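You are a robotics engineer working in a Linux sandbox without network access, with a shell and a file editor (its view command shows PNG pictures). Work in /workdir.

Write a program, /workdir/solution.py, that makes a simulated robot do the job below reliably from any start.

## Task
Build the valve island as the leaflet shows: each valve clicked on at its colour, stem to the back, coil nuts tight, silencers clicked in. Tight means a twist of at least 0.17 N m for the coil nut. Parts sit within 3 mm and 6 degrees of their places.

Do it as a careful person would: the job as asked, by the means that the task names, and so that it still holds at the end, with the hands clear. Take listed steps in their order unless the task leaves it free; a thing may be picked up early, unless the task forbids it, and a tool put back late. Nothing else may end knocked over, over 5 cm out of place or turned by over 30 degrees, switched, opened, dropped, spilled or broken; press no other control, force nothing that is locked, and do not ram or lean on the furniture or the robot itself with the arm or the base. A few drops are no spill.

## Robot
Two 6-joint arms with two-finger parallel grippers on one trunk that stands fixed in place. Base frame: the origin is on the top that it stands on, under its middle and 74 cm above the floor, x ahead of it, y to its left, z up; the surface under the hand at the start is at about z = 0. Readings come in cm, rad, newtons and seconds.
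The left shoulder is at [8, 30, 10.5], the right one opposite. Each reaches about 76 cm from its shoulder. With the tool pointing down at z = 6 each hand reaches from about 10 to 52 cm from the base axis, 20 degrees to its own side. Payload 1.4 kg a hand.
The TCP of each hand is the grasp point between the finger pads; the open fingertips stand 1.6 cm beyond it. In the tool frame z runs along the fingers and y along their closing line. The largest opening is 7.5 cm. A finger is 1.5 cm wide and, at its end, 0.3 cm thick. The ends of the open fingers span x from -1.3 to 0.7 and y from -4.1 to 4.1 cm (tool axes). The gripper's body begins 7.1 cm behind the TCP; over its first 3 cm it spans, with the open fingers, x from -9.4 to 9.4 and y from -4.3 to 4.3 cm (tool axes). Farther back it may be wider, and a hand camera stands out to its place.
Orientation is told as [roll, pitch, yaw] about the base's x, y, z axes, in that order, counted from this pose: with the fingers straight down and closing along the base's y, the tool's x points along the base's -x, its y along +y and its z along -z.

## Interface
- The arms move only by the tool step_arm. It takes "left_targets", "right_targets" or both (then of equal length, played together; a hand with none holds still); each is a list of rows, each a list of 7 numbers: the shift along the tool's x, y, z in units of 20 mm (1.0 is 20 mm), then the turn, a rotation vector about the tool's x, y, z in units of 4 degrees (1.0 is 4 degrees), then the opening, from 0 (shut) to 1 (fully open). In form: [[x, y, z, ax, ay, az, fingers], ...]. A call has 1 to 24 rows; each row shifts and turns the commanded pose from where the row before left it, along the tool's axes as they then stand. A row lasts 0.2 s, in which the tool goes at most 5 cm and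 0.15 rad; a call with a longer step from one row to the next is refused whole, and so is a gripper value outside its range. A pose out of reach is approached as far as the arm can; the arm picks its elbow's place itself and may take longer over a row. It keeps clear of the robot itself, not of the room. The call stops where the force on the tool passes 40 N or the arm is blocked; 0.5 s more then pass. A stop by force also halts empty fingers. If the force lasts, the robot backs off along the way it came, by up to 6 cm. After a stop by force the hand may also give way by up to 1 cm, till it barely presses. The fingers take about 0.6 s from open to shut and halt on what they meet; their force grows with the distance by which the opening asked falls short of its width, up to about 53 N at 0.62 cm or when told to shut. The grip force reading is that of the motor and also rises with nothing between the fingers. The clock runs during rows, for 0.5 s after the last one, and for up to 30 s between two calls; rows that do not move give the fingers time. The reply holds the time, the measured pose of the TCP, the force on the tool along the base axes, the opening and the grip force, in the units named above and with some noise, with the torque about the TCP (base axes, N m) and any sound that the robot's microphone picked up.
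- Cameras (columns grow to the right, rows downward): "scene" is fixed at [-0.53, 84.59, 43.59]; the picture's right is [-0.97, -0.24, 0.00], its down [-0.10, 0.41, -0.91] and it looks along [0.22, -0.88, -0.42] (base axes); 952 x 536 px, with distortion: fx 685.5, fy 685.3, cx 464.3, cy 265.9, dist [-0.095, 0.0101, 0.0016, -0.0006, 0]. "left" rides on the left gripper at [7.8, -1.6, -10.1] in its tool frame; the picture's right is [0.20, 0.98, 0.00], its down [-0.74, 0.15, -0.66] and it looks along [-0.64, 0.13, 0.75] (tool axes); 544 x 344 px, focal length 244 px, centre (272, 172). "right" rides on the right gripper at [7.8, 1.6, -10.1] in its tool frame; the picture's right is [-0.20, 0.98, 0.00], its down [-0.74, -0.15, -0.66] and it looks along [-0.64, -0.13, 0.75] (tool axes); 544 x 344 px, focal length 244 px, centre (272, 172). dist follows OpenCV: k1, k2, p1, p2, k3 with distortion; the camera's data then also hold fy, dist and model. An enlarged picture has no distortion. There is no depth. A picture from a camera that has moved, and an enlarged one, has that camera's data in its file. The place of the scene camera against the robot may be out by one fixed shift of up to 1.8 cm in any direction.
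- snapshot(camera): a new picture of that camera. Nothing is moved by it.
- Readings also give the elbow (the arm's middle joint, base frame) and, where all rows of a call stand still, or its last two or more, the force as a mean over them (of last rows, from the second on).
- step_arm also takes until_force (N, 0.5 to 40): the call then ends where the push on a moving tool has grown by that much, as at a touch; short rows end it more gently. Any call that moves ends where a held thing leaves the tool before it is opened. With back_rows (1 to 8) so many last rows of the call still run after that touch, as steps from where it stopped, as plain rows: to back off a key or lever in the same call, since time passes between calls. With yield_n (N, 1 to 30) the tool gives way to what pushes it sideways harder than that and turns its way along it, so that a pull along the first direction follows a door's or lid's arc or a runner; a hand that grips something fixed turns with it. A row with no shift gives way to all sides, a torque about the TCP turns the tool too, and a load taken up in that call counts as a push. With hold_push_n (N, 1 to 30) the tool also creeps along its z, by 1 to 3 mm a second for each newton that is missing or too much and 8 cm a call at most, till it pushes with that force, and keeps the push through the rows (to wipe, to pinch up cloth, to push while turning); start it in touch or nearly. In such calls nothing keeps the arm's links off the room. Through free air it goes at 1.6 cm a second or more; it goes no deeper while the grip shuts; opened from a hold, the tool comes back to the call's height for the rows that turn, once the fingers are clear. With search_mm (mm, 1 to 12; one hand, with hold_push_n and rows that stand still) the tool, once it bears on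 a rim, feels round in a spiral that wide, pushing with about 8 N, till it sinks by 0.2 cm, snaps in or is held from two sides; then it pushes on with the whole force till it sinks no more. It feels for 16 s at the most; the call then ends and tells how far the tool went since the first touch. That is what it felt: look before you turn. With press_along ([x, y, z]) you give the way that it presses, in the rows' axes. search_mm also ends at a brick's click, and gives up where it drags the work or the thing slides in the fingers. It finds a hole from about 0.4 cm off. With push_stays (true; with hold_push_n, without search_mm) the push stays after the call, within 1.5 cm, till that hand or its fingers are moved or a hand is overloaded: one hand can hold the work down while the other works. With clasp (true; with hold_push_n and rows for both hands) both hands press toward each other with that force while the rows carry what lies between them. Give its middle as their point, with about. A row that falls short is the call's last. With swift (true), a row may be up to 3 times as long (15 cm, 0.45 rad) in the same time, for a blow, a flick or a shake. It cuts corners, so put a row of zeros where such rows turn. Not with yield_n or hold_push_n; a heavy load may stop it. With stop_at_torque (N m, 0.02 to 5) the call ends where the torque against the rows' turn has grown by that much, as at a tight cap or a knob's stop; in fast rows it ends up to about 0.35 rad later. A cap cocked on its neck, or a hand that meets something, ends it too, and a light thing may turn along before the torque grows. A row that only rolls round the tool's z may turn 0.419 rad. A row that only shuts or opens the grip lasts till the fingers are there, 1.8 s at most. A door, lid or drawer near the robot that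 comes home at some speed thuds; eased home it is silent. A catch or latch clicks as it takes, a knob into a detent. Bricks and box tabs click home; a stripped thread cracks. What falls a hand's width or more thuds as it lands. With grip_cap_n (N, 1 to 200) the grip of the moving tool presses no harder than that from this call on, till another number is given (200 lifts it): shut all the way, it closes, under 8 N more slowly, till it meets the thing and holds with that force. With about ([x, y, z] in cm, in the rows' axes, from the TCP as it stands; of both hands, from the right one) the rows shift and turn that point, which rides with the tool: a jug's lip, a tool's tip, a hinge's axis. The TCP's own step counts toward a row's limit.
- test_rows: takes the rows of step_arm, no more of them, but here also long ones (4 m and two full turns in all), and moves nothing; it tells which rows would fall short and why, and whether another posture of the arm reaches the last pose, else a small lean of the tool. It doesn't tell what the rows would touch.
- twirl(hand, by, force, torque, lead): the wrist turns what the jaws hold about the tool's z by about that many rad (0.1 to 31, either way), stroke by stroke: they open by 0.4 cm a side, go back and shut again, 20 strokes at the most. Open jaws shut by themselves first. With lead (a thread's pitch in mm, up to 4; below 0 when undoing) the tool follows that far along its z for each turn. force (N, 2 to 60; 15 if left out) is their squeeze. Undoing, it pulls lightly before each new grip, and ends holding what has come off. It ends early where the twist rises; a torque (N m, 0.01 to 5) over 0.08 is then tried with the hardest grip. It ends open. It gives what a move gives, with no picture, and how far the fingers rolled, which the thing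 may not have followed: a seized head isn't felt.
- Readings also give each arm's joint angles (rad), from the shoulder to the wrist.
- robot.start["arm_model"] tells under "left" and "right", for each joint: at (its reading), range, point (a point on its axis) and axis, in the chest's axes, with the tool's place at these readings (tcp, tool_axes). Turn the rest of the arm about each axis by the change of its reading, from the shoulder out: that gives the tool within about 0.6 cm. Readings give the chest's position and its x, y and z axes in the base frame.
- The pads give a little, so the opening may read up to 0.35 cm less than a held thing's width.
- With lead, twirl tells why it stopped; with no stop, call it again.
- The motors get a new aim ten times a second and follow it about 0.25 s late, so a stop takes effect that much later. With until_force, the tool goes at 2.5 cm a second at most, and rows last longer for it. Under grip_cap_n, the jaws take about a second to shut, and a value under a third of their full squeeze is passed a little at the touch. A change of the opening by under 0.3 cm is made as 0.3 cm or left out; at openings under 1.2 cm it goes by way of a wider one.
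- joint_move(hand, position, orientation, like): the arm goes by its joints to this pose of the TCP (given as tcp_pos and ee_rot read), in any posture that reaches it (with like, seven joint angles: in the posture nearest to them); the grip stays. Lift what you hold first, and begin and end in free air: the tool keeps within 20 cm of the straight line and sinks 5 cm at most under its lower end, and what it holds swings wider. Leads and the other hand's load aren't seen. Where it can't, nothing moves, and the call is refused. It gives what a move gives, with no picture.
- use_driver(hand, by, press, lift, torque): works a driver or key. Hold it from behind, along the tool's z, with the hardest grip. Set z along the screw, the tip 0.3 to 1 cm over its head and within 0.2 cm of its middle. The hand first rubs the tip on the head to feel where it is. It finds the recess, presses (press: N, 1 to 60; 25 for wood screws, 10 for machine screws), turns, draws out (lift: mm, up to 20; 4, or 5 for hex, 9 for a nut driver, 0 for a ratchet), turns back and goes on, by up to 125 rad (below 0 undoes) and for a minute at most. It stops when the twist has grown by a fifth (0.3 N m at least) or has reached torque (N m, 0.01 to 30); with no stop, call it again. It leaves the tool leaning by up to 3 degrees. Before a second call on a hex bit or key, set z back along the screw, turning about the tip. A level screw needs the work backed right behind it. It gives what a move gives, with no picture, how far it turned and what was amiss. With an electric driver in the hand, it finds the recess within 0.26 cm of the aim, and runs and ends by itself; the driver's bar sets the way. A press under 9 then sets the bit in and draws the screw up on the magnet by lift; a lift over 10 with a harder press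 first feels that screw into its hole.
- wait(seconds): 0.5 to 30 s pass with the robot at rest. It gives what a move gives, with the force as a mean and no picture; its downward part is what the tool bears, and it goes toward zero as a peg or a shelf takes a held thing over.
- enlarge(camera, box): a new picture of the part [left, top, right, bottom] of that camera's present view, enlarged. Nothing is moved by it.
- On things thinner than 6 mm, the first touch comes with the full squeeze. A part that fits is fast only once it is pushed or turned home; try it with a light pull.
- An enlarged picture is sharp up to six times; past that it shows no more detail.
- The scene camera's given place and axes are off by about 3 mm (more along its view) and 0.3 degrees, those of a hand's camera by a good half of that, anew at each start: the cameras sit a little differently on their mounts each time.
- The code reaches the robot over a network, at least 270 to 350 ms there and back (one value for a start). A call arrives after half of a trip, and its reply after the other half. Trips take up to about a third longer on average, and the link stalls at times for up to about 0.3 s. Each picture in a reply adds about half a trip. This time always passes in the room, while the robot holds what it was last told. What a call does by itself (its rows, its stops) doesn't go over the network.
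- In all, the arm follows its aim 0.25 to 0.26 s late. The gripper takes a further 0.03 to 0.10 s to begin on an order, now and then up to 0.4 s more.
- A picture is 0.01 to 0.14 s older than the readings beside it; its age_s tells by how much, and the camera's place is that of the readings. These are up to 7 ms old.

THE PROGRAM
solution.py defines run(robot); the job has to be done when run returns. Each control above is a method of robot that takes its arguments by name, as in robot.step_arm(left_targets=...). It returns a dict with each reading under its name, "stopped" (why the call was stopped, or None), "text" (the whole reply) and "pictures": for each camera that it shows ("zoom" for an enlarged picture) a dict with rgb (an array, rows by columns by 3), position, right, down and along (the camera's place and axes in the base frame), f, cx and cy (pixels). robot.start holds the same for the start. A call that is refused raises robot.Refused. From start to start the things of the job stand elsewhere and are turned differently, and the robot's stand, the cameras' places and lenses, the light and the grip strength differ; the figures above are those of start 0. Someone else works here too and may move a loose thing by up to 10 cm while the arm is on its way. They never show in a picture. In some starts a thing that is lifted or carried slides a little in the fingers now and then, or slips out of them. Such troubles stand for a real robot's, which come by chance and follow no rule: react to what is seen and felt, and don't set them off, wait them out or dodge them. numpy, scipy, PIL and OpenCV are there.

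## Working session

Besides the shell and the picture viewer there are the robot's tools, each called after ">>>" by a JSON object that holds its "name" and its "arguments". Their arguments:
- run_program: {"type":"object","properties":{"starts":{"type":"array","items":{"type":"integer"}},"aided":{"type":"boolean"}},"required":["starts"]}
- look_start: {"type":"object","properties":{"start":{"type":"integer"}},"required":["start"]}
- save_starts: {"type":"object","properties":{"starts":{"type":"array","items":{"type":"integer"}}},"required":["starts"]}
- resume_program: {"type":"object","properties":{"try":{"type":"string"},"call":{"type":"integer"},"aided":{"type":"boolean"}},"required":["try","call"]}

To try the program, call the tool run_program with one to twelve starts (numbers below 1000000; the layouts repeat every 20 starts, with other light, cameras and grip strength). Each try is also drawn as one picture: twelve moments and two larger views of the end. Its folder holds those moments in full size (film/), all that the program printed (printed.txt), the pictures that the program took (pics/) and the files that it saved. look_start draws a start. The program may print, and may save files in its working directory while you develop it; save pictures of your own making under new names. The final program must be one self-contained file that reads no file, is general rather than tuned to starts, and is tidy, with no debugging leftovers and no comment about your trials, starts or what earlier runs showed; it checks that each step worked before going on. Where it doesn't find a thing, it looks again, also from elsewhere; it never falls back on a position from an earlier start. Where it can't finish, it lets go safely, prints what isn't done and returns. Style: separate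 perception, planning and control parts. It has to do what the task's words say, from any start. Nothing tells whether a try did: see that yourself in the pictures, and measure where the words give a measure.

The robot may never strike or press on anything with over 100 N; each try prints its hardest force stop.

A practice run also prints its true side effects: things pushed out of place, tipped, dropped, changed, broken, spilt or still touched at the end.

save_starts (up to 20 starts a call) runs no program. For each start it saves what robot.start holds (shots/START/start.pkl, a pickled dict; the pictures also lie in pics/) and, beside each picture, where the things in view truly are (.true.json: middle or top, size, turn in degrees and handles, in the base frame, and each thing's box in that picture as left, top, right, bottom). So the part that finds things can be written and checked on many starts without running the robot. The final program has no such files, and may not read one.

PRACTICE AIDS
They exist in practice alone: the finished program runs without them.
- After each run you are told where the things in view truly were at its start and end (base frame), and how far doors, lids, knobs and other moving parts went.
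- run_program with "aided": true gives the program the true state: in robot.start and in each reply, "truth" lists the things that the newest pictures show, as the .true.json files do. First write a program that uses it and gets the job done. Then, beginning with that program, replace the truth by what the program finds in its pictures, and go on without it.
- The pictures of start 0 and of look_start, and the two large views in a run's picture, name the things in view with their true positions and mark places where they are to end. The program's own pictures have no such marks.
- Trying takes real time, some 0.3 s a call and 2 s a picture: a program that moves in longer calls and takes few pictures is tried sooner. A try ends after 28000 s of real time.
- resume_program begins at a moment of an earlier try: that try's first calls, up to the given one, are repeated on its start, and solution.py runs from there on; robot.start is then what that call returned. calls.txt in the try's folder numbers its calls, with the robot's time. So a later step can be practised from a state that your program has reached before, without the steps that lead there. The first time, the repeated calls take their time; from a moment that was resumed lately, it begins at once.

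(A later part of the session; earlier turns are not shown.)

```bash
cd /workdir; ls src dev runs; wc -l src/*.py; cat src/a_geometry.py src/b_models.py
```

```text
dev:
base.py
build.sh
c1.py
d1.py
e_settle.py
e_stair.py
e_survey.py
g1.py
k1.pkl
k1.py
k2.py
k3.py
lib.py
logp.py
m1.py
m2.py
mont.py
p1.py
plot.py
reach.py
s1.py
sub.py
t.py

runs:
002_start1
003_start0
004_start0
005_start4
005_start6
006_start24
006_start4
007_start0
008_start4
009_start4
010_start0
011_start0
012_start7
013_start10
013_start13
013_start16
013_start19
013_start5
013_start8

src:
a_geometry.py
b_models.py
c_vision.py
d_detect.py
e_scene.py
f_kinematics.py
g_planning.py
h_control.py
  277 src/a_geometry.py
  122 src/b_models.py
  233 src/c_vision.py
  190 src/d_detect.py
  232 src/e_scene.py
  165 src/f_kinematics.py
  306 src/g_planning.py
  158 src/h_control.py
 1683 total
"""Builds the valve island: gaskets, valves, coils, coil nuts and silencers, in the leaflet's order.

The file has these parts: geometry, models of the things, perception, the arms' kinematics,
planning, control and the job itself. Lengths are in cm, angles in rad; a pose is a 4 x 4 matrix.
"""
import functools
import itertools
import math

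import cv2
import numpy as np
from scipy import ndimage
from scipy.spatial import ConvexHull

# ======================================================================================
# Geometry
# ======================================================================================

X, Y, Z = np.eye(3)
DEG = math.pi / 180


def unit(v):
    return v / (np.linalg.norm(v) + 1e-12)


def wrap(angle):
    return (angle + math.pi) % (2 * math.pi) - math.pi


def rotation(vector):
    return cv2.Rodrigues(np.array(vector, float))[0]


def rotvec(R):
    axis = np.array([R[2, 1] - R[1, 2], R[0, 2] - R[2, 0], R[1, 0] - R[0, 1]]) / 2
    sine, cosine = np.linalg.norm(axis), (R[0, 0] + R[1, 1] + R[2, 2] - 1) / 2
    if cosine < -0.999:
        return cv2.Rodrigues(np.ascontiguousarray(R))[0].ravel()
    return axis * (math.atan2(sine, cosine) / sine if sine > 1e-9 else 1.0)


def aligning(a, b):
    """The least rotation that takes direction a to direction b."""
    axis = np.cross(a, b)
    return rotation(unit(axis) * math.atan2(np.linalg.norm(axis), a @ b))


def angle_between(a, b):
    return math.atan2(np.linalg.norm(np.cross(a, b)), a @ b)


def frame(p=(0, 0, 0), R=None):
    T = np.eye(4)
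    T[:3, 3] = p
    if R is not None:
        T[:3, :3] = R
    return T


def turned(vector):
    return frame(R=rotation(vector))


def shifted(T, shift):
    return frame(T[:3, 3] + shift, T[:3, :3])


def inverse(T):
    return frame(-T[:3, :3].T @ T[:3, 3], T[:3, :3].T)


def moved(T, points):
    return np.asarray(points) @ T[:3, :3].T + T[:3, 3]


def from_step(step):
    """A pose from three shifts and a rotation vector."""
    return frame(step[:3], rotation(step[3:]))


def to_step(T):
    return np.r_[T[:3, 3], rotvec(T[:3, :3])]


def between(A, B, share):
    turn = rotvec(A[:3, :3].T @ B[:3, :3])
    return frame(A[:3, 3] + share * (B[:3, 3] - A[:3, 3]), A[:3, :3] @ rotation(share * turn))


def separation(A, B):
    """Distance and angle between two poses."""
    step = to_step(inverse(A) @ B)
    return np.linalg.norm(step[:3]), np.linalg.norm(step[3:])


def skew(v):
    return np.array([[0, -v[2], v[1]], [v[2], 0, -v[0]], [-v[1], v[0], 0]])


def adjoint(T):
    """Carries a small step from the frame T to its parent frame."""
    R = T[:3, :3]
    return np.block([[R, skew(T[:3, 3]) @ R], [np.zeros((3, 3)), R]])


def spread(shift, turn):
    """A covariance of small steps from its standard deviations."""
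    return np.diag(np.r_[np.broadcast_to(shift, 3), np.broadcast_to(turn, 3)] ** 2.0)


class Solid:
    """A convex solid: what lies behind all its planes and, with a radius, within it of its axis."""

    def __init__(self, material, planes, corners, lines=(), axis=None, rims=(), weight=1.0):
        self.material, self.weight = material, weight
        self.planes = np.array(planes, float)
        self.corners = np.array(corners, float)
        self.lines, self.axis, self.rims = lines, axis, rims
        self.middle = (self.corners.min(0) + self.corners.max(0)) / 2
        self.reach = np.linalg.norm(self.corners - self.middle, axis=1).max()
        self.side_material = material

    def hit(self, origin, rays):
        """Depth and face at which the rays enter; the depth is infinite for a miss."""
        slope = rays @ self.planes[:, :3].T
        slope[np.abs(slope) < 1e-9] = 1e-9
        depth = (self.planes[:, 3] - self.planes[:, :3] @ origin) / slope
        enter = np.where(slope < 0, depth, -np.inf)
        near, face = enter.max(1), enter.argmax(1)
        far = np.where(slope > 0, depth, np.inf).min(1)
        if self.axis is not None:
            foot, along, radius = self.axis
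            offset = origin - foot
            offset = offset - (offset @ along) * along
            across = rays - np.outer(rays @ along, along)
            a, b = (across ** 2).sum(1) + 1e-12, across @ offset
            root = b * b - a * (offset @ offset - radius ** 2)
            half = np.sqrt(np.maximum(root, 0))
            side = np.where(root > 0, (-b - half) / a, np.inf)
            face = np.where(side > near, len(self.planes), face)
            near, far = np.maximum(near, side), np.minimum(far, (-b + half) / a)
        return np.where((near < far) & (near > 0), near, np.inf), face

    def face(self, number, R):
        """What a face looks like when the solid is turned by R: metal mirrors the mat unless it faces up."""
        if number == len(self.planes):
            return self.side_material
        if self.material == "metal":
            return "deck" if R[2] @ self.planes[number, :3] > 0.5 else "mirror"
        return self.material

    def distance(self, points):
        """Distance of points from the solid, below zero inside it."""
        beyond = points @ self.planes[:, :3].T - self.planes[:, 3]
        if self.axis is not None:
            foot, along, radius = self.axis
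            offset = points - foot
            beyond = np.c_[beyond, np.linalg.norm(offset - np.outer(offset @ along, along), axis=1) - radius]
        if beyond.shape[1] not in (3, 6):
            return beyond.max(1)
        return np.linalg.norm(np.maximum(beyond, 0), axis=1) + np.minimum(beyond.max(1), 0)

    def outline(self, eye, spacing):
        """Points on the edges that an eye may see, with their tangents."""
        points, tangents, lines = [np.zeros((0, 3))], [np.zeros((0, 3))], list(self.lines)
        if self.axis is not None:
            foot, along, radius = self.axis
            toward = eye - foot - ((eye - foot) @ along) * along
            u = unit(toward)
            v = np.cross(along, u)
            count = max(12, int(2 * math.pi * radius / spacing))
            angle = (np.arange(count)[:, None] + 0.5) * 2 * math.pi / count
            for height in self.rims:
                points.append(foot + height * along + radius * (np.cos(angle) * u + np.sin(angle) * v))
                tangents.append(np.cos(angle) * v - np.sin(angle) * u)
            length = self.planes[0, 3] + self.planes[1, 3]
            cosine = radius / (np.linalg.norm(toward) + 1e-9)
            if length > 0.2 and cosine < 1:
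                for sign in (1, -1):
                    side = foot + radius * (cosine * u + sign * math.sqrt(1 - cosine ** 2) * v)
                    lines.append((side, side + length * along))
        for a, b in lines:
            count = max(1, int(np.linalg.norm(b - a) / spacing))
            points.append(a + (np.arange(count)[:, None] + 0.5) / count * (b - a))
            tangents.append(np.tile(unit(b - a), (count, 1)))
        return np.vstack(points), np.vstack(tangents)

    def skin(self, spacing):
        """Points spread over the solid's surface."""
        hull = ConvexHull(self.corners, qhull_options="QJ")
        points = []
        for a, b, c in self.corners[hull.simplices]:
            n = int(max(np.linalg.norm(b - a), np.linalg.norm(c - a), np.linalg.norm(c - b)) / spacing * 2) + 1
            points += [a + (b - a) * i / n + (c - a) * j / n for i in range(n + 1) for j in range(n + 1 - i)]
        points = np.vstack([self.corners[::1 if self.axis is None else 2], points])
        return points[np.sort(np.unique(np.round(points / spacing), axis=0, return_index=True)[1])]


def box(material, x, y, z, bevel=0.0, weight=1.0):
    """A box from its extents; a bevel draws its edges in."""
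    low, high = np.array([x, y, z], float).T
    planes = [np.r_[s * a, s * (high if s > 0 else low) @ a] for a in (Z, X, Y) for s in (1, -1)]
    corners = np.array(list(itertools.product(x, y, z)), float)
    inner = corners - 0.4 * bevel * np.sign(corners - (low + high) / 2)
    lines = [(inner[i], inner[j]) for i, j in itertools.combinations(range(8), 2)
             if (i ^ j) in (1, 2, 4) and np.linalg.norm(inner[i] - inner[j]) > 0.05]
    flat = int(np.argmin(high - low))
    if (high - low)[flat] < 0.05:
        lines = [(a, b) for a, b in lines if a[flat] > (low + high)[flat] / 2]
    return Solid(material, planes, corners, lines, weight=weight)


def cylinder(material, foot, radius, length, along=Z, rims=(0, 1), weight=1.0, side=None):
    foot, along = np.array(foot, float), np.array(along, float)
    u = unit(np.cross(along, (0.3, 0.5, 0.8)))
    ring = [radius * (math.cos(a) * u + math.sin(a) * np.cross(along, u)) for a in np.arange(16) * math.pi / 8]
    planes = [np.r_[along, along @ foot + length], np.r_[-along, -along @ foot]]
    corners = np.vstack([foot + ring, foot + length * along + ring])
    solid = Solid(material, planes, corners, axis=(foot, along, radius),
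                  rims=[length * r for r in rims], weight=weight)
    solid.side_material = side or material
    return solid


def disc(material, middle, radius, along=Z, weight=1.0):
    """A round mark or the mouth of a hole on a face."""
    return cylinder(material, middle, radius, 0.004, along, rims=(1,), weight=weight)


def polytope(material, corners, lines=()):
    corners = np.array(corners, float)
    planes = np.unique(np.round(ConvexHull(corners).equations, 5), axis=0) * (1, 1, 1, -1)
    return Solid(material, planes, corners, [(corners[i], corners[j]) for i, j in lines])


class Shape:
    """A rigid thing made of solids; marks show in pictures but take up no room."""

    def __init__(self, solids, marks=()):
        self.solids, self.visible = list(solids), list(solids) + list(marks)
        self.corners = np.vstack([s.corners for s in self.solids])
        self.low, self.high = self.corners.min(0), self.corners.max(0)
        self.middle = (self.low + self.high) / 2
        self.reach = np.linalg.norm(self.corners - self.middle, axis=1).max()

    def skin(self):
        return np.vstack([self.corners[::2]] + [s.skin(1.0) for s in self.solids])

    def distance(self, points):
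        return np.min([s.distance(points) for s in self.solids], axis=0)


def cast(bodies, origin, rays):
    """What unit rays meet first among (shape, pose) bodies: depth, body, solid and face numbers."""
    depth = np.full(len(rays), np.inf)
    what = np.full((len(rays), 3), -1)
    for b, (shape, pose) in enumerate(bodies):
        start, local = moved(inverse(pose), origin), rays @ pose[:3, :3]
        for s, solid in enumerate(shape.visible):
            offset = solid.middle - start
            close = np.flatnonzero(offset @ offset - (local @ offset) ** 2 < solid.reach ** 2)
            if len(close):
                found, face = solid.hit(start, local[close])
                nearer = found < depth[close]
                index = close[nearer]
                depth[index], what[index, 0], what[index, 1], what[index, 2] = found[nearer], b, s, face[nearer]
    return depth, what


def materials(bodies, what):
    """The material of each face that cast has met."""
    faces, index = np.unique((what + 1) @ (4096, 64, 1), return_inverse=True)
    names = [bodies[f // 4096 - 1][0].visible[f // 64 % 64 - 1].face(f % 64 - 1, bodies[f // 4096 - 1][1][:3, :3])
             if f else "none" for f in faces]
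    return np.array(names, str)[index]


# ======================================================================================
# Models of the things. Each has its origin at the middle of its foot, z up and x to the back.
# ======================================================================================

COLOURS = ("red", "yellow", "blue")
STATIONS = (5.8, 0.0, -5.8)
PORTS = (10.8, -10.8)
DECK = 2.5
PIN_PITCH, PIN_HEIGHT = 2.1, 1.2
GASKET_HEIGHT = 0.4
VALVE_HEIGHT, STEM_X, STEM_TOP = 2.9, 1.0, 6.7
COIL_HEIGHT, NUT_HEIGHT = 2.8, 1.3
SPIGOT, SILENCER_HEIGHT = 1.4, 5.0
POSTS, POST_TOP = (6.0, 0.0, -6.0), 1.4
SOCKETS, SOCKET_FLOOR = (-12.0, -17.0), 0.4
LEAFLET_SLOPE = 1.9
FINGER_TIP = 1.6


def manifold_shape(colours):
    solids = [box("metal", (-3.6, 3.6), (-12.4, 12.4), (0, DECK)),
              box("metal", (-1.6, 1.6), (-14.4, 14.4), (0, 0.4), weight=0),
              cylinder("any", (-3.6, PORTS[0], 1.5), 0.8, 2.0, -X, weight=0)]
    solids += [cylinder("steel", (0, y, 0.4), 0.6, 0.6, weight=0) for y in (13.5, -13.5)]
    marks = [disc("any", (0, y, DECK), 0.68) for y in PORTS]
    for y, colour in zip(STATIONS, colours):
        solids += [cylinder("steel", (x, y, DECK), 0.25, PIN_HEIGHT, weight=0) for x in (-PIN_PITCH, PIN_PITCH)]
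        marks += [disc("any", (x, y, DECK), 0.3) for x in (-1, 0, 1)]
        marks += [box(colour, (-3.61, -3.0), (y - 1.5, y + 1.5), (1.1, DECK + 0.01))]
    return Shape(solids, marks)


def valve_shape(colour):
    solids = [box(colour, (-2.8, 2.8), (-1.6, 1.6), (0.95, VALVE_HEIGHT), bevel=0.1),
              box("metal", (-2.8, 2.8), (-1.6, 1.6), (0, 0.95)),
              cylinder("steel", (STEM_X, 0, VALVE_HEIGHT), 0.45, 2.8, rims=()),
              cylinder("steel", (STEM_X, 0, VALVE_HEIGHT + 2.8), 0.4, STEM_TOP - VALVE_HEIGHT - 2.8, rims=())]
    for y in (0.8, -0.8):
        solids += [cylinder("any", (-2.0, y, VALVE_HEIGHT), 0.48, 0.35, weight=0),
                   cylinder("any", (-2.0, y, VALVE_HEIGHT + 0.35), 0.42, 0.55, side="black")]
    return Shape(solids)


def finger_shape(sign):
    """A finger in the tool's frame, with its pad at y = 0."""
    tip = [(x, sign * y, z) for x, y, z in (
        (0.6, 0, 1.6), (0.6, 0.25, 1.6), (-0.7, 0, 1.6), (-0.7, 0.25, 1.6),
        (0.65, 0, -0.7), (0.65, 0.75, -0.7), (-2.7, 0, -0.7), (-2.7, 0.75, -0.7))]
    blade = tip[4:] + [(x, sign * y, z) for x, y, z in (
        (0.7, 0.3, -6.0), (0.7, 2.3, -6.0), (-5.6, 0.3, -4.0), (-5.6, 1.7, -4.0), (-6, 0.3, -6.0), (-6, 2.3, -6.0))]
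    root = [(x, sign * y, z) for y in (0.3, 2.3) for x, z in (
        (0.7, -6.0), (0.7, -7.2), (-5.6, -4.0), (-9.4, -5.6), (-9.4, -7.2))]
    return Shape([polytope("finger", corners) for corners in (tip, blade, root)])


TABLE = Shape([box("mat", (-30, 90), (-120, 120), (-5, 0), weight=0)])
TRUNK = Shape([cylinder("any", (0, 0, 0), 4.8, 6), cylinder("any", (0, 0, 6), 3.5, 60)])
RACK = Shape([box("white", (-2.4, 2.4), (-9.5, 9.5), (0, 0.6)), box("white", (-2.4, 2.4), (-19.5, -9.5), (0, 1.8))]
             + [box("white", (-1.8, 1.8), (y - 0.8, y + 0.8), (0.6, POST_TOP), weight=0) for y in POSTS],
             [disc("any", (0, y, 1.8), 0.6) for y in SOCKETS])
FINGERS = {sign: finger_shape(sign) for sign in (1, -1)}
PALM = Shape([box("finger", (-9.4, 0.8), (-4.3, 4.3), (-9.4, -6.4)),
              box("finger", (-9.3, -7.0), (-2.0, 2.0), (-11.4, -9.4)),
              cylinder("finger", (-4.4, 0, -21), 3.0, 11.6)])


def hand_bodies(tool, width):
    return [(PALM, tool)] + [(FINGERS[s], tool @ frame(Y * s * width / 2)) for s in (1, -1)]


def spins(count):
    return np.array([turned(Z * 2 * math.pi * k / count) for k in range(count)])


class Kind:
    """A sort of part.

    ways: the turns after which it can rest, each with the yaw after which it looks the same again
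    usual: how many of these ways occur unless it has fallen
    alike: the turns about its own z that change nothing
    pinches: where it can be gripped: point, closing axis, width, and how far the fingertips may pass the point
    stored: its height above the table where the rack holds it
    """

    def __init__(self, name, colour, shape, ways, usual, alike, pinches, stored=None):
        self.name, self.colour, self.shape, self.usual, self.stored = name, colour, shape, usual, stored
        self.alike, self.pinches = spins(alike), pinches
        self.round = alike > 4
        self.body = shape.solids[0].middle
        self.rests = [(self._resting(turn), period) for turn, period in ways]

    def _resting(self, turn):
        R = rotation(turn)
        return frame(np.r_[-(R @ self.body)[:2], -(self.shape.corners @ R.T)[:, 2].min()], R)


FULL, HALF, QUARTER, UPRIGHT = 2 * math.pi, math.pi, math.pi / 2, np.zeros(3)
GASKET = Kind("gasket", "black",
              Shape([box("black", (-2.8, 2.8), (-1.5, 1.5), (0, GASKET_HEIGHT))],
                    [disc("any", (x, 0, GASKET_HEIGHT), 0.3, weight=0.3) for x in (-PIN_PITCH, -1, 0, 1, PIN_PITCH)]),
              [(UPRIGHT, HALF)], 1, 2, [((0, 0, 0.2), Y, 3.0, (0.1, 0.35))], stored=POST_TOP)
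VALVES = {colour: Kind(colour + " valve", colour, valve_shape(colour),
                       [(UPRIGHT, FULL), (X * QUARTER, FULL), (-X * QUARTER, FULL), (Y * QUARTER, FULL), (-Y * QUARTER, FULL)],
                       3, 1, [((0, 0, 1.6), Y, 3.2, (0.6, 1.1)), ((0, 0, 1.5), X, 5.6, (0.2, 0.6, 1.1))])
          for colour in COLOURS}
COIL = Kind("coil", "black",
            Shape([box("black", (-1.4, 1.4), (-1.4, 1.4), (0, COIL_HEIGHT))],
                  [disc("black", (0, 0, COIL_HEIGHT), 0.56), disc("black", (0, 0, 0), 0.56, -Z)]),
            [(UPRIGHT, QUARTER), (X * QUARTER, HALF)], 1, 1,
            [((0, 0, 1.4), axis, 2.8, (0.5, 0.9)) for axis in (X, Y)])
NUT = Kind("coil nut", "brass",
           Shape([cylinder("polished brass", (0, 0, 0), 1.2, NUT_HEIGHT, side="knurl")],
                 [disc("hole", (0, 0, NUT_HEIGHT), 0.45)]),
           [(UPRIGHT, 0), (X * QUARTER, HALF)], 1, 24, [((0, 0, 0.65), Y, 2.4, (0.1, 0.35))])
SILENCER = Kind("silencer", "orange",
                Shape([cylinder("orange", (0, 0, SPIGOT + 0.5), 0.9, SILENCER_HEIGHT - SPIGOT - 0.5),
                       cylinder("black", (0, 0, SPIGOT), 0.95, 0.5), cylinder("black", (0, 0, 0), 0.5, SPIGOT)]),
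                [(UPRIGHT, 0), (Y * QUARTER, FULL), (Y * HALF, 0)], 2, 24,
                [((0, 0, 3.3), Y, 1.8, (0.3, 0.6, 1.1)), ((0, 0, 2.5), Z, 5.0, (0.3, 0.6))], stored=SOCKET_FLOOR)
NEEDED = {GASKET: 3, **{kind: 1 for kind in VALVES.values()}, COIL: 3, NUT: 3, SILENCER: 2}
```

```bash
cd /workdir; cat src/f_kinematics.py src/g_planning.py
```

```text
# ======================================================================================
# Kinematics of the arms, and their calibration against the manifold
# ======================================================================================

HANDS = ("left", "right")
TOOL_DOWN = np.diag([-1.0, 1.0, -1.0])
STIFFNESS = np.array([80.0, 80.0, 80.0, 10.0, 10.0, 10.0])


def about(axis, angles):
    """Rotations about one of the three axes, for an array of angles."""
    i, j = (axis + 1) % 3, (axis + 2) % 3
    R = np.zeros((*np.shape(angles), 3, 3))
    R[..., axis, axis] = 1
    R[..., i, i] = R[..., j, j] = np.cos(angles)
    R[..., j, i] = np.sin(angles)
    R[..., i, j] = -R[..., j, i]
    return R


def read_pose(reply, hand):
    roll, pitch, yaw = reply[hand + "_ee_rot"]
    return frame(reply[hand + "_tcp_pos"], about(2, yaw) @ about(1, pitch) @ about(0, roll) @ TOOL_DOWN)


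def read_camera(picture):
    u, _, v = np.linalg.svd(np.c_[picture["right"], picture["down"], picture["along"]])
    return frame(picture["position"], u @ v)


class Chain:
    """An arm with a waist, three pitch joints and a wrist whose two axes meet. Works on arrays of postures."""

    def __init__(self, model, chest):
        used = [i for i, (low, high) in enumerate(model["range"]) if high > low]
        at, points, axes, self.limits = (np.array(model[k], float)[used] for k in ("at", "point", "axis", "range"))
        self.signs = np.sign([axes[0, 2], 1, 1, 1, axes[4, 0], axes[5, 2]])
        self.base = (points[0] + chest) * (1, 1, 0)
        wrist = points[5] + axes[5] * ((points[4] - points[5]) @ axes[5])
        upper, fore = points[2] - points[1], points[3] - points[2]
        self.shoulder = np.array([np.hypot(*(points[1] - points[0])[:2]), points[1, 2] + chest[2]])
        self.lengths = [np.linalg.norm(link) for link in (upper, fore, wrist - points[3])]
        self.crook = angle_between(upper, fore) - at[2]
        self.tool = np.array(model["tool_axes"]) @ (model["tcp"] - wrist)

    def joints(self, q):
        """Where the shoulder, the elbow, the forearm's end and the wrist are."""
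        slopes = np.cumsum(q[..., 1:4], axis=-1) + (0, self.crook, 0)
        links = np.stack([np.sin(slopes), np.cos(slopes)], axis=-1) * np.array(self.lengths)[:, None]
        planar = self.shoulder + np.cumsum(np.concatenate([0 * links[..., :1, :], links], axis=-2), axis=-2)
        waist = self.signs[0] * q[..., :1]
        return self.base + np.stack([planar[..., 0] * np.cos(waist), planar[..., 0] * np.sin(waist), planar[..., 1]], -1)

    def wrist_axes(self, q):
        return about(2, self.signs[0] * q[..., 0]) @ about(1, q[..., 1:4].sum(-1) - math.pi)

    def forward(self, q):
        T = np.zeros((*q.shape[:-1], 4, 4))
        T[..., :3, :3] = (self.wrist_axes(q) @ about(0, self.signs[4] * (q[..., 4] - math.pi / 2))
                          @ about(2, self.signs[5] * q[..., 5]) @ TOOL_DOWN)
        T[..., :3, 3] = self.joints(q)[..., 3, :] + T[..., :3, :3] @ self.tool
        T[..., 3, 3] = 1
        return T

    def backward(self, T):
        """The postures for tool poses, whatever the joints' limits."""
        wrist = T[..., :3, 3] - T[..., :3, :3] @ self.tool - self.base
        waist = np.arctan2(wrist[..., 1], wrist[..., 0])
        R = about(2, -waist) @ T[..., :3, :3] @ TOOL_DOWN
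        pitch = np.arctan2(R[..., 0, 2], R[..., 2, 2]) + math.pi
        lean, roll = -np.arcsin(np.clip(R[..., 1, 2], -1, 1)), np.arctan2(R[..., 1, 0], R[..., 1, 1])
        upper, fore, drop = self.lengths
        out = np.hypot(wrist[..., 0], wrist[..., 1]) - drop * np.sin(pitch) - self.shoulder[0]
        up = wrist[..., 2] - drop * np.cos(pitch) - self.shoulder[1]
        bend = np.arccos(np.clip((out ** 2 + up ** 2 - upper ** 2 - fore ** 2) / (2 * upper * fore), -1, 1))
        shoulder = np.arctan2(out, up) - np.arctan2(fore * np.sin(bend), upper + fore * np.cos(bend))
        elbow = bend - self.crook
        return self.signs * np.stack([waist, shoulder, elbow, pitch - shoulder - elbow, lean, roll], -1) + (
            0, 0, 0, 0, math.pi / 2, 0)

    def margin(self, q):
        """How far postures are from the nearest limit of a joint, or from a stretched elbow."""
        return np.minimum(np.minimum(q - self.limits[:, 0], self.limits[:, 1] - q).min(-1), q[..., 2] - 0.55)

    def wind_up(self, q, force, point):
        """How far the joints' aims must lead for the tool to press with a force (N) at a point of its own."""
        poses = self.forward(q + 1e-5 * np.eye(7, 6))
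        places = poses[:, :3, :3] @ point + poses[:, :3, 3]
        return (places[:6] - places[6]) / 1e-5 @ force / 100 / STIFFNESS


class Calibration:
    """Where the tools and their cameras truly are for given readings; learnt from sights of the manifold.

    The state holds the manifold's place and turn, then for each arm six joint offsets, a shift and
    a small step of the camera on its mount.
    """

    RESIDUE = spread(0.09, 0.35 * DEG)

    def __init__(self, start):
        self.chains = {h: Chain(start["arm_model"][h], np.array(start["chest position"])) for h in HANDS}
        self.mounts = {h: inverse(read_pose(start, h)) @ read_camera(start["pictures"][h]) for h in HANDS}
        self.rest = {h: self.chains[h].backward(read_pose(start, h)) for h in HANDS}
        arm = np.r_[np.array([1, 1, 1.5, 3.5, 3, 1.5]) * DEG, [0.35] * 3, [0.15] * 3, [0.2 * DEG] * 3]
        self.state, self.covariance = np.zeros(33), np.diag(np.r_[30, 30, 0.3, arm, arm] ** 2)

    def _terms(self, hand, state=None):
        terms = (self.state if state is None else state)[3 + 15 * HANDS.index(hand):][:15]
        rest = self.chains[hand].forward(self.rest[hand] + np.outer((0, 1), terms[:6]))[:, :3, 3]
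        return terms[:6], terms[6:9] + rest[0] - rest[1], terms[9:]

    def manifold(self, state=None):
        x, y, turn = (self.state if state is None else state)[:3]
        return frame((x, y, 0), about(2, turn))

    def tool(self, hand, q, state=None):
        offsets, shift, _ = self._terms(hand, state)
        T = self.chains[hand].forward(q + offsets)
        T[..., :3, 3] += shift
        return T

    def mount(self, hand, state=None):
        return self.mounts[hand] @ from_step(self._terms(hand, state)[2])

    def camera(self, hand, q, state=None):
        return self.tool(hand, q, state) @ self.mount(hand, state)

    def posture(self, hand, T):
        """The readings at which the tool truly is at the given poses."""
        offsets, shift, _ = self._terms(hand)
        T = np.array(T)
        T[..., :3, 3] -= shift
        return self.chains[hand].backward(T) - offsets

    def expect(self, hand, q, state=None):
        """The manifold's pose in the camera, its change with the state, and the noise of that model."""
        state = self.state if state is None else state
        seen = [inverse(self.camera(hand, q, x)) @ self.manifold(x) for x in state + 1e-5 * np.eye(34, 33, -1)]
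        slope = np.array([to_step(inverse(seen[0]) @ T) for T in seen[1:]]).T / 1e-5
        lever = adjoint(inverse(self.manifold(state)) @ self.tool(hand, q, state))
        return seen[0], slope, lever @ self.RESIDUE @ lever.T

    def doubt(self, hand, q):
        """Covariance of a small step of the manifold, as that camera would see it."""
        _, slope, noise = self.expect(hand, q)
        return slope @ self.covariance @ slope.T + noise

    def learn(self, hand, q, seen, covariance):
        """Takes in the manifold's pose as one camera saw it."""
        state = self.state
        for _ in range(3):
            expected, slope, noise = self.expect(hand, q, state)
            gain = self.covariance @ slope.T @ np.linalg.inv(slope @ self.covariance @ slope.T + noise + covariance)
            state = self.state + gain @ (to_step(inverse(expected) @ seen) + slope @ (state - self.state))
        self.state = state
        self.covariance = self.covariance - gain @ slope @ self.covariance
        self.covariance = (self.covariance + self.covariance.T) / 2

    def blend(self, hand, q, seen, covariance):
        """The likeliest pose of the manifold in the camera, from a sight of it and from the model."""
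        expected, _, noise = self.expect(hand, q)
        return expected @ from_step(noise @ np.linalg.solve(noise + covariance, to_step(inverse(expected) @ seen)))


# ======================================================================================
# Planning: room for the hand, routes, viewpoints, and grasps with the regrasps between them
# ======================================================================================

PARKED = np.array([-0.8, -0.4, 1.75, 1.35, 1.57, 0.8])
READY = np.array([0.0, -0.1, 1.7, 1.35, 1.57, 0.0])
ROUTE_CLEARANCE, JOINT_MARGIN = 1.5, 0.06
LEAST_GAP, REGRASP_COST = 0.7, 2.5


def carried(poses, points):
    """Points of a body at each of many poses."""
    return points @ poses[..., :3, :3].swapaxes(-1, -2) + poses[..., None, :3, 3]


@functools.lru_cache
def hand_balls(hand, opening):
    """Balls that cover a hand, in the tool's frame: x, y, z and radius."""
    def balls(points, radius):
        return np.c_[points, np.full(len(points), radius)]

    parts = [balls(PALM.solids[0].skin(1.6), 0.5), balls([(-4.4, 0, z) for z in (-11, -14, -17)], 3.6)]
    lens = np.array([8.7, -1.8 if hand == "left" else 1.8, -10.9])
    parts += [balls([lens], 2.0), balls(np.linspace((-1.4, 0, -12), lens, 8), 1.1)]
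    for sign, finger in FINGERS.items():
        tip, blade, root = finger.solids
        for points, radius in ((np.vstack([tip.corners, tip.skin(0.55)]), 0.0), (blade.skin(1.1), 0.25), (root.skin(1.5), 0.4)):
            parts.append(balls(points + Y * sign * opening / 2, radius))
    return np.vstack(parts)


class Room:
    """How much room a hand has among the things of the scene and the robot's own body."""

    def __init__(self, scene, hand, postures, without=None):
        self.scene, self.hand, self.calibration = scene, hand, scene.calibration
        self.chain = self.calibration.chains[hand]
        self.bodies = [(shape, inverse(pose)) for shape, pose in scene.bodies(without) + [(TRUNK, np.eye(4))]]
        other = HANDS[1 - HANDS.index(hand)]
        chain, q = self.calibration.chains[other], postures[other]
        line = np.vstack([chain.base, chain.joints(q), moved(chain.forward(q), [(-4, 0, -7), (0, 0, -2), (7, 0, -11)])])
        self.robot = np.vstack([np.linspace(a, b, 5) for a, b in zip(line, line[1:])] + [self.chain.base + Z * 4])

    def at_points(self, points):
        """Distances of points from everything but the table; they count up to 3 cm."""
        room = np.full(len(points), 3.0)
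        if self.scene.manifold_shape is not None:
            room = np.minimum(room, self.scene.clutter.distance(points) - 0.2)
        for shape, into in self.bodies:
            local = moved(into, points)
            close = ((local > shape.low - 3) & (local < shape.high + 3)).all(1)
            if close.any():
                room[close] = np.minimum(room[close], shape.distance(local[close]))
        return room

    def around(self, q, opening, load=None):
        """For each posture, the hand's distance from things and its height above the table."""
        balls = hand_balls(self.hand, round(opening, 1))
        if load is not None:
            balls = np.vstack([balls, np.c_[load, np.full(len(load), 0.1)]])
        points = carried(self.calibration.tool(self.hand, q), balls[:, :3])
        things = (self.at_points(points.reshape(-1, 3)).reshape(points.shape[:2]) - balls[:, 3]).min(1)
        joints = self.chain.joints(q)
        motor = joints[:, 3] + self.chain.wrist_axes(q)[:, :, 0] * 5
        wrist = np.stack([joints[:, 2], joints[:, 3], motor], axis=1)
        things = np.minimum(things, self.scene.clutter.distance(wrist.reshape(-1, 3)).reshape(-1, 3).min(1) - 4)
        upper_arm = np.linspace(joints[:, 0], joints[:, 1], 6, axis=1)
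        robot = np.concatenate([upper_arm, np.broadcast_to(self.robot, (len(q), *self.robot.shape))], axis=1)
        outer = np.concatenate([points[:, ::6], wrist], axis=1)
        gaps = np.linalg.norm(outer[:, :, None] - robot[:, None], axis=3).min(2) - 6.5
        gaps[:, -3:] -= 2.5
        return np.minimum(things, gaps.min(1)), (points[..., 2] - balls[:, 3]).min(1)

    def clearance(self, q, opening, load=None):
        return np.minimum(*self.around(np.atleast_2d(q), opening, load))

    def _raised(self, q, up, back):
        T = self.chain.forward(q)
        q = self.chain.backward(shifted(T, up * Z - back * unit((T[:3, 3] - self.chain.base) * (1, 1, 0))))
        return np.clip(q, self.chain.limits[:, 0] + 0.04, self.chain.limits[:, 1] - 0.04)

    def _spare(self, path, opening, load):
        """The least room that is to spare on a path; near its ends less is asked for."""
        q = np.vstack([np.linspace(a, b, 2 + int(np.abs(b - a).max() / 0.04)) for a, b in zip(path, path[1:])])
        room = self.clearance(q, opening, load)
        along = np.r_[0, np.cumsum(np.linalg.norm(np.diff(self.chain.forward(q)[:, :3, 3], axis=0), axis=1))]
        asked = np.minimum(room[0] + 0.2 * along, room[-1] + 0.2 * (along[-1] - along)) - 0.25
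        return (room - np.minimum(asked, ROUTE_CLEARANCE)).min()

    def route(self, start, end, opening, load=None):
        """Postures that lead clear of everything from one posture to another, or None."""
        lifts = [(0, 0), (3, 0), (6, 0), (9, 0), (13, 0), (3, 5), (8, 5), (13, 8), (18, 12)]
        firsts, lasts = ([self._raised(q, *lift) for lift in lifts] for q in (start, end))
        paths = [np.array([start, a, b, end]) for a in firsts for b in lasts]
        paths.sort(key=lambda path: np.linalg.norm(np.diff(path[:, :4], axis=0), axis=1).sum())
        paths += [np.array([start, a, READY, b, end]) for a in firsts[2::2] for b in lasts[2::2]]
        best = (-0.8, None)
        for path in paths:
            spare = self._spare(path, opening, load)
            if spare >= 0:
                return path[1:]
            best = max(best, (spare, path[1:]), key=lambda pair: pair[0])
        return best[1]

    def viewpoint(self, q_now, points, distance, random, normals=None, opening=0.4):
        """A posture from which the camera sees points well, from the side of their normals. Returns its worth too."""
        count, mount = 3000, self.calibration.mount(self.hand)
        yaw, pitch, roll = random.uniform((-math.pi, -0.6, -0.4), (math.pi, 0.6, 0.4), (count, 3)).T
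        tools = np.tile(np.eye(4), (count, 1, 1))
        tools[:, :3, :3] = about(2, yaw) @ about(1, pitch) @ about(0, roll) @ TOOL_DOWN
        sights = np.c_[random.uniform((-0.4, -0.5), (0.4, -0.25), (count, 2)), np.ones(count)]
        sights *= distance * random.uniform(0.85, 1.3, (count, 1)) / np.linalg.norm(sights, axis=1, keepdims=True)
        tools[:, :3, 3] = points.mean(0) - (tools[:, :3, :3] @ moved(mount, sights)[..., None])[..., 0]
        q = self.calibration.posture(self.hand, tools)
        reached = (self.chain.margin(q) > JOINT_MARGIN) & (tools[:, 2, 3] > 5)
        q, tools = q[reached], tools[reached]
        offsets = points - (tools @ mount)[:, None, :3, 3]
        local, ranges = offsets @ (tools @ mount)[:, :3, :3], np.linalg.norm(offsets, axis=2)
        rays = offsets / ranges[..., None]
        worth = (np.abs(local[..., :2]) < local[..., 2:] * (1.05, 0.66)).all(2) * distance / ranges
        if normals is None:
            worth = worth * ramp(-rays[..., 2], 0.3, 0.8) * (1 - 0.3 * ramp(-rays[..., 2], 0.9, 0.97))
        else:
            worth = worth * ramp(-(rays * normals).sum(2), 0.2, 0.5)
        effort = 0.04 * np.abs(q - q_now).sum(1)
        best = (0.0, None)
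        for i in np.argsort(effort - worth.mean(1))[:80]:
            if worth[i].mean() - effort[i] > best[0] and self.clearance(q[i], opening)[0] > 2:
                bodies = hand_bodies(tools[i], opening) + self.scene.bodies()
                seen = cast(bodies, (tools[i] @ mount)[:3, 3], rays[i])[0] > ranges[i] - 0.3
                best = max(best, ((worth[i] * seen).mean() - effort[i], q[i]), key=lambda pair: pair[0])
        return best


@functools.lru_cache
def grasps_of(kind):
    """All grasps of a kind of part: the tool's pose in the part's frame, the width gripped, and a cost."""
    poses, widths, costs = [], [], []
    for point, axis, width, depths in kind.pinches:
        balls = hand_balls("left", round(width + LEAST_GAP, 1))
        down = -Z if axis[2] == 0 else X
        for closing, step, depth in itertools.product((axis, -axis), range(48), depths):
            z = rotation(axis * step * 7.5 * DEG) @ down
            T = frame(point + (depth - FINGER_TIP) * z, np.c_[np.cross(closing, z), closing, z])
            if (kind.shape.distance(moved(T, balls[:, :3])) - balls[:, 3]).min() > 0.2:
                poses.append(T)
                widths.append(width)
                costs.append(0.5 * (1 - depth / max(depths)) + 0.3 * (width > 4))
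    return np.array(poses), np.array(widths), np.array(costs)


class Place:
    """Somewhere that a part may be: its pose, and how far the hand must be able to rise there."""

    def __init__(self, pose, rise, final=False):
        self.pose, self.rise, self.final = pose, rise, final


def rise_over(kind, pose):
    """How far the hand must rise for its fingertips to clear a part."""
    return np.ptp(moved(pose, kind.shape.corners)[:, 2]) + 1.5


class Move:
    """One carry: which hand takes which part with what tool pose and width, and where the part goes."""

    def __init__(self, part, hand, tool, width, place, put, cost):
        self.part, self.hand, self.tool, self.width = part, hand, tool, width
        self.place, self.put, self.cost = place, put, cost


class Carrying:
    """Plans how one part gets to one of its goals, if need be by way of free spots on the table.

    A node is one hand in one grasp with the part at one place. Nodes are costed roughly in bulk, and checked
    for room only when the cheapest chain of carries uses them.
    """

    def __init__(self, scene, part, goals, spots=(), grasps=None, hands=HANDS):
        self.scene, self.part, self.hands = scene, part, hands
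        self.grasps, self.widths, self.grasp_costs = grasps or grasps_of(part.kind)
        self.rooms = {hand: Room(scene, hand, dict.fromkeys(HANDS, PARKED), part) for hand in hands}
        self.places, self.nodes = [], []
        self._add([Place(part.pose, rise_over(part.kind, part.pose))])
        self._add(goals)
        for rest, period in part.kind.rests[part.kind is SILENCER:part.kind.usual] if len(spots) else ():
            yaws = np.arange(0, FULL, 20 * DEG) if period else [0.0]
            rise = rise_over(part.kind, rest)
            self._add([Place(frame(spot, about(2, yaw)) @ rest, rise) for spot in spots for yaw in yaws])
        self.place, self.hand, self.grasp, self.tool, self.cost = (np.concatenate(a) for a in zip(*self.nodes))
        self.key = self.hand * len(self.grasps) + self.grasp
        self.final = np.array([place.final for place in self.places])[self.place]
        self.checked = np.zeros(len(self.cost), bool)

    def _add(self, places):
        """Adds the nodes of places that differ only by a shift and a yaw."""
        first, final, kind = len(self.places), places[0].final, self.part.kind
        self.places += places
        local = (kind.alike[:, None] @ self.grasps).reshape(-1, 4, 4)
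        grasp = np.tile(np.arange(len(self.grasps)), len(kind.alike))
        tools = places[0].pose @ local
        balls = hand_balls("left", 3.0)
        lowest = (tools[:, 2, :3] @ balls[:, :3].T + tools[:, 2, 3:] - balls[:, 3]).min(1)
        tilt = np.arccos(np.clip(-tools[:, 2, 2], -1, 1))
        keep = (lowest > 0.04) & (np.abs(tools[:, 2, 1]) < 0.2) & (tilt < (0.1 if final and kind is NUT else 1.05))
        cost = (self.grasp_costs[grasp] + (1.5 if final else 0.6) * tilt + 2 * np.abs(tools[:, 2, 1]))[keep]
        tools = np.array([place.pose for place in places])[:, None] @ local[keep]
        if final:
            cost = cost + 0.3 * (1 + tools[..., 0, 0]) + 2 * np.maximum(0, -tools[..., 2, 0] - 0.35)
        for number, hand in enumerate(HANDS):
            if hand in self.hands:
                chain, above = self.scene.calibration.chains[hand], frame(Z * places[0].rise) @ tools
                margin = np.minimum(*(chain.margin(self.scene.calibration.posture(hand, T)) for T in (tools, above)))
                place, index = np.nonzero(margin > JOINT_MARGIN)
                self.nodes.append((first + place, np.full(len(place), number), grasp[keep][index], tools[place, index],
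                                   (cost + 3 * np.maximum(0, 0.25 - margin))[place, index]))

    def _check(self, node):
        hand, place = HANDS[self.hand[node]], self.places[self.place[node]]
        room, q = self.rooms[hand], self.scene.calibration.posture(hand, self.tool[node])
        things, table = (a[0] for a in room.around(q[None], self.widths[self.grasp[node]] + LEAST_GAP))
        if self.place[node] and not place.final:
            things = min(things, room.at_points(moved(place.pose, self.part.kind.shape.skin)).min() - 1)
        self.checked[node] = True
        self.cost[node] += np.inf if things < 0.1 else 2.5 * max(0, 0.7 - things) + 4 * max(0, 0.25 - table)

    def _cheapest(self, held):
        """The nodes of the cheapest chain: take, put, take, put and so on; a held part is not taken first."""
        start, between_ = self.place == 0, (self.place > 0) & ~self.final
        putting = np.where(self.final, self.cost, np.inf)
        for _ in range(4):
            onward = np.full(2 * len(self.grasps), np.inf)
            np.minimum.at(onward, self.key, putting)
            taking = self.cost + onward[self.key]
            leaving = np.full(len(self.places), np.inf)
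            np.minimum.at(leaving, self.place, taking)
            putting = np.where(between_, self.cost + REGRASP_COST + leaving[self.place], putting)
        choice, chain = np.where(start, taking, np.inf) if held is None else np.where(held, putting, np.inf), []
        if not np.isfinite(choice.min(initial=np.inf)):
            return np.inf, []
        total = choice.min()
        while not (chain and self.final[chain[-1]]):
            chain.append(node := int(choice.argmin()))
            if (len(chain) + (held is not None)) % 2:
                choice = np.where(self.key == self.key[node], putting, np.inf)
            else:
                choice = np.where(self.place == self.place[node], taking, np.inf)
        return total, chain

    def solve(self, held=None):
        for _ in range(600):
            total, chain = self._cheapest(held)
            if self.checked[chain].all():
                return total, chain
            for node in chain:
                if not self.checked[node]:
                    self._check(node)
        return np.inf, []

    def first_move(self):
        for node in np.flatnonzero(self.place == 0):
            self._check(node)
        total, chain = self.solve()
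        if not chain:
            return None
        take, put = chain[:2]
        return Move(self.part, HANDS[self.hand[take]], self.tool[take], self.widths[self.grasp[take]],
                    self.places[self.place[put]], self.tool[put], total)


def free_spots(scene, part, random, count=14):
    """Spots of bare table, well spread, where a part can be set down and taken again."""
    x, y = np.meshgrid(np.arange(11.0, 44, 1.5), scene.manifold[1, 3] + np.arange(-27.0, 27, 1.5))
    spots = np.c_[x.ravel(), y.ravel(), np.zeros(x.size)]
    room = Room(scene, HANDS[0], dict.fromkeys(HANDS, PARKED), part)
    ring = np.vstack([about(2, np.arange(8) * math.pi / 4) @ X * radius for radius in (1.5, 4)]) + Z * 0.5
    spots = spots[room.at_points((spots[:, None] + ring).reshape(-1, 3)).reshape(len(spots), -1).min(1) > 1.5]
    chosen = list(spots[random.permutation(len(spots))[:1]])
    while 0 < len(chosen) < min(count, len(spots)):
        chosen.append(spots[np.linalg.norm(spots[:, None] - chosen, axis=2).min(1).argmax()])
    return chosen


def plan_move(scene, parts, goals, random):
    """The first carry of the cheapest way to bring one of the parts to one of the goals, or None."""
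    def cheapest(moves):
        return min(filter(None, moves), key=lambda move: move.cost, default=None)

    direct = cheapest(Carrying(scene, part, goals).first_move() for part in parts)
    if direct and direct.cost < REGRASP_COST + 2:
        return direct
    return cheapest(Carrying(scene, part, goals, free_spots(scene, part, random)).first_move() for part in parts)


SEATS = {GASKET: (0, DECK, PIN_HEIGHT), COIL: (STEM_X, DECK + GASKET_HEIGHT + VALVE_HEIGHT, STEM_TOP - VALVE_HEIGHT),
         NUT: (STEM_X, DECK + GASKET_HEIGHT + VALVE_HEIGHT + COIL_HEIGHT, STEM_TOP - VALVE_HEIGHT - COIL_HEIGHT),
         SILENCER: (0, DECK - SPIGOT, SPIGOT),
         **{kind: (0, DECK + GASKET_HEIGHT, PIN_HEIGHT - GASKET_HEIGHT) for kind in VALVES.values()}}


def seat_of(scene, kind, y):
    """Where a part belongs at a station or port; the place's rise takes it just clear of what it goes over."""
    x, z, travel = SEATS[kind]
    return Place(scene.manifold @ frame((x, y, z)), travel + 1.0, final=True)
```

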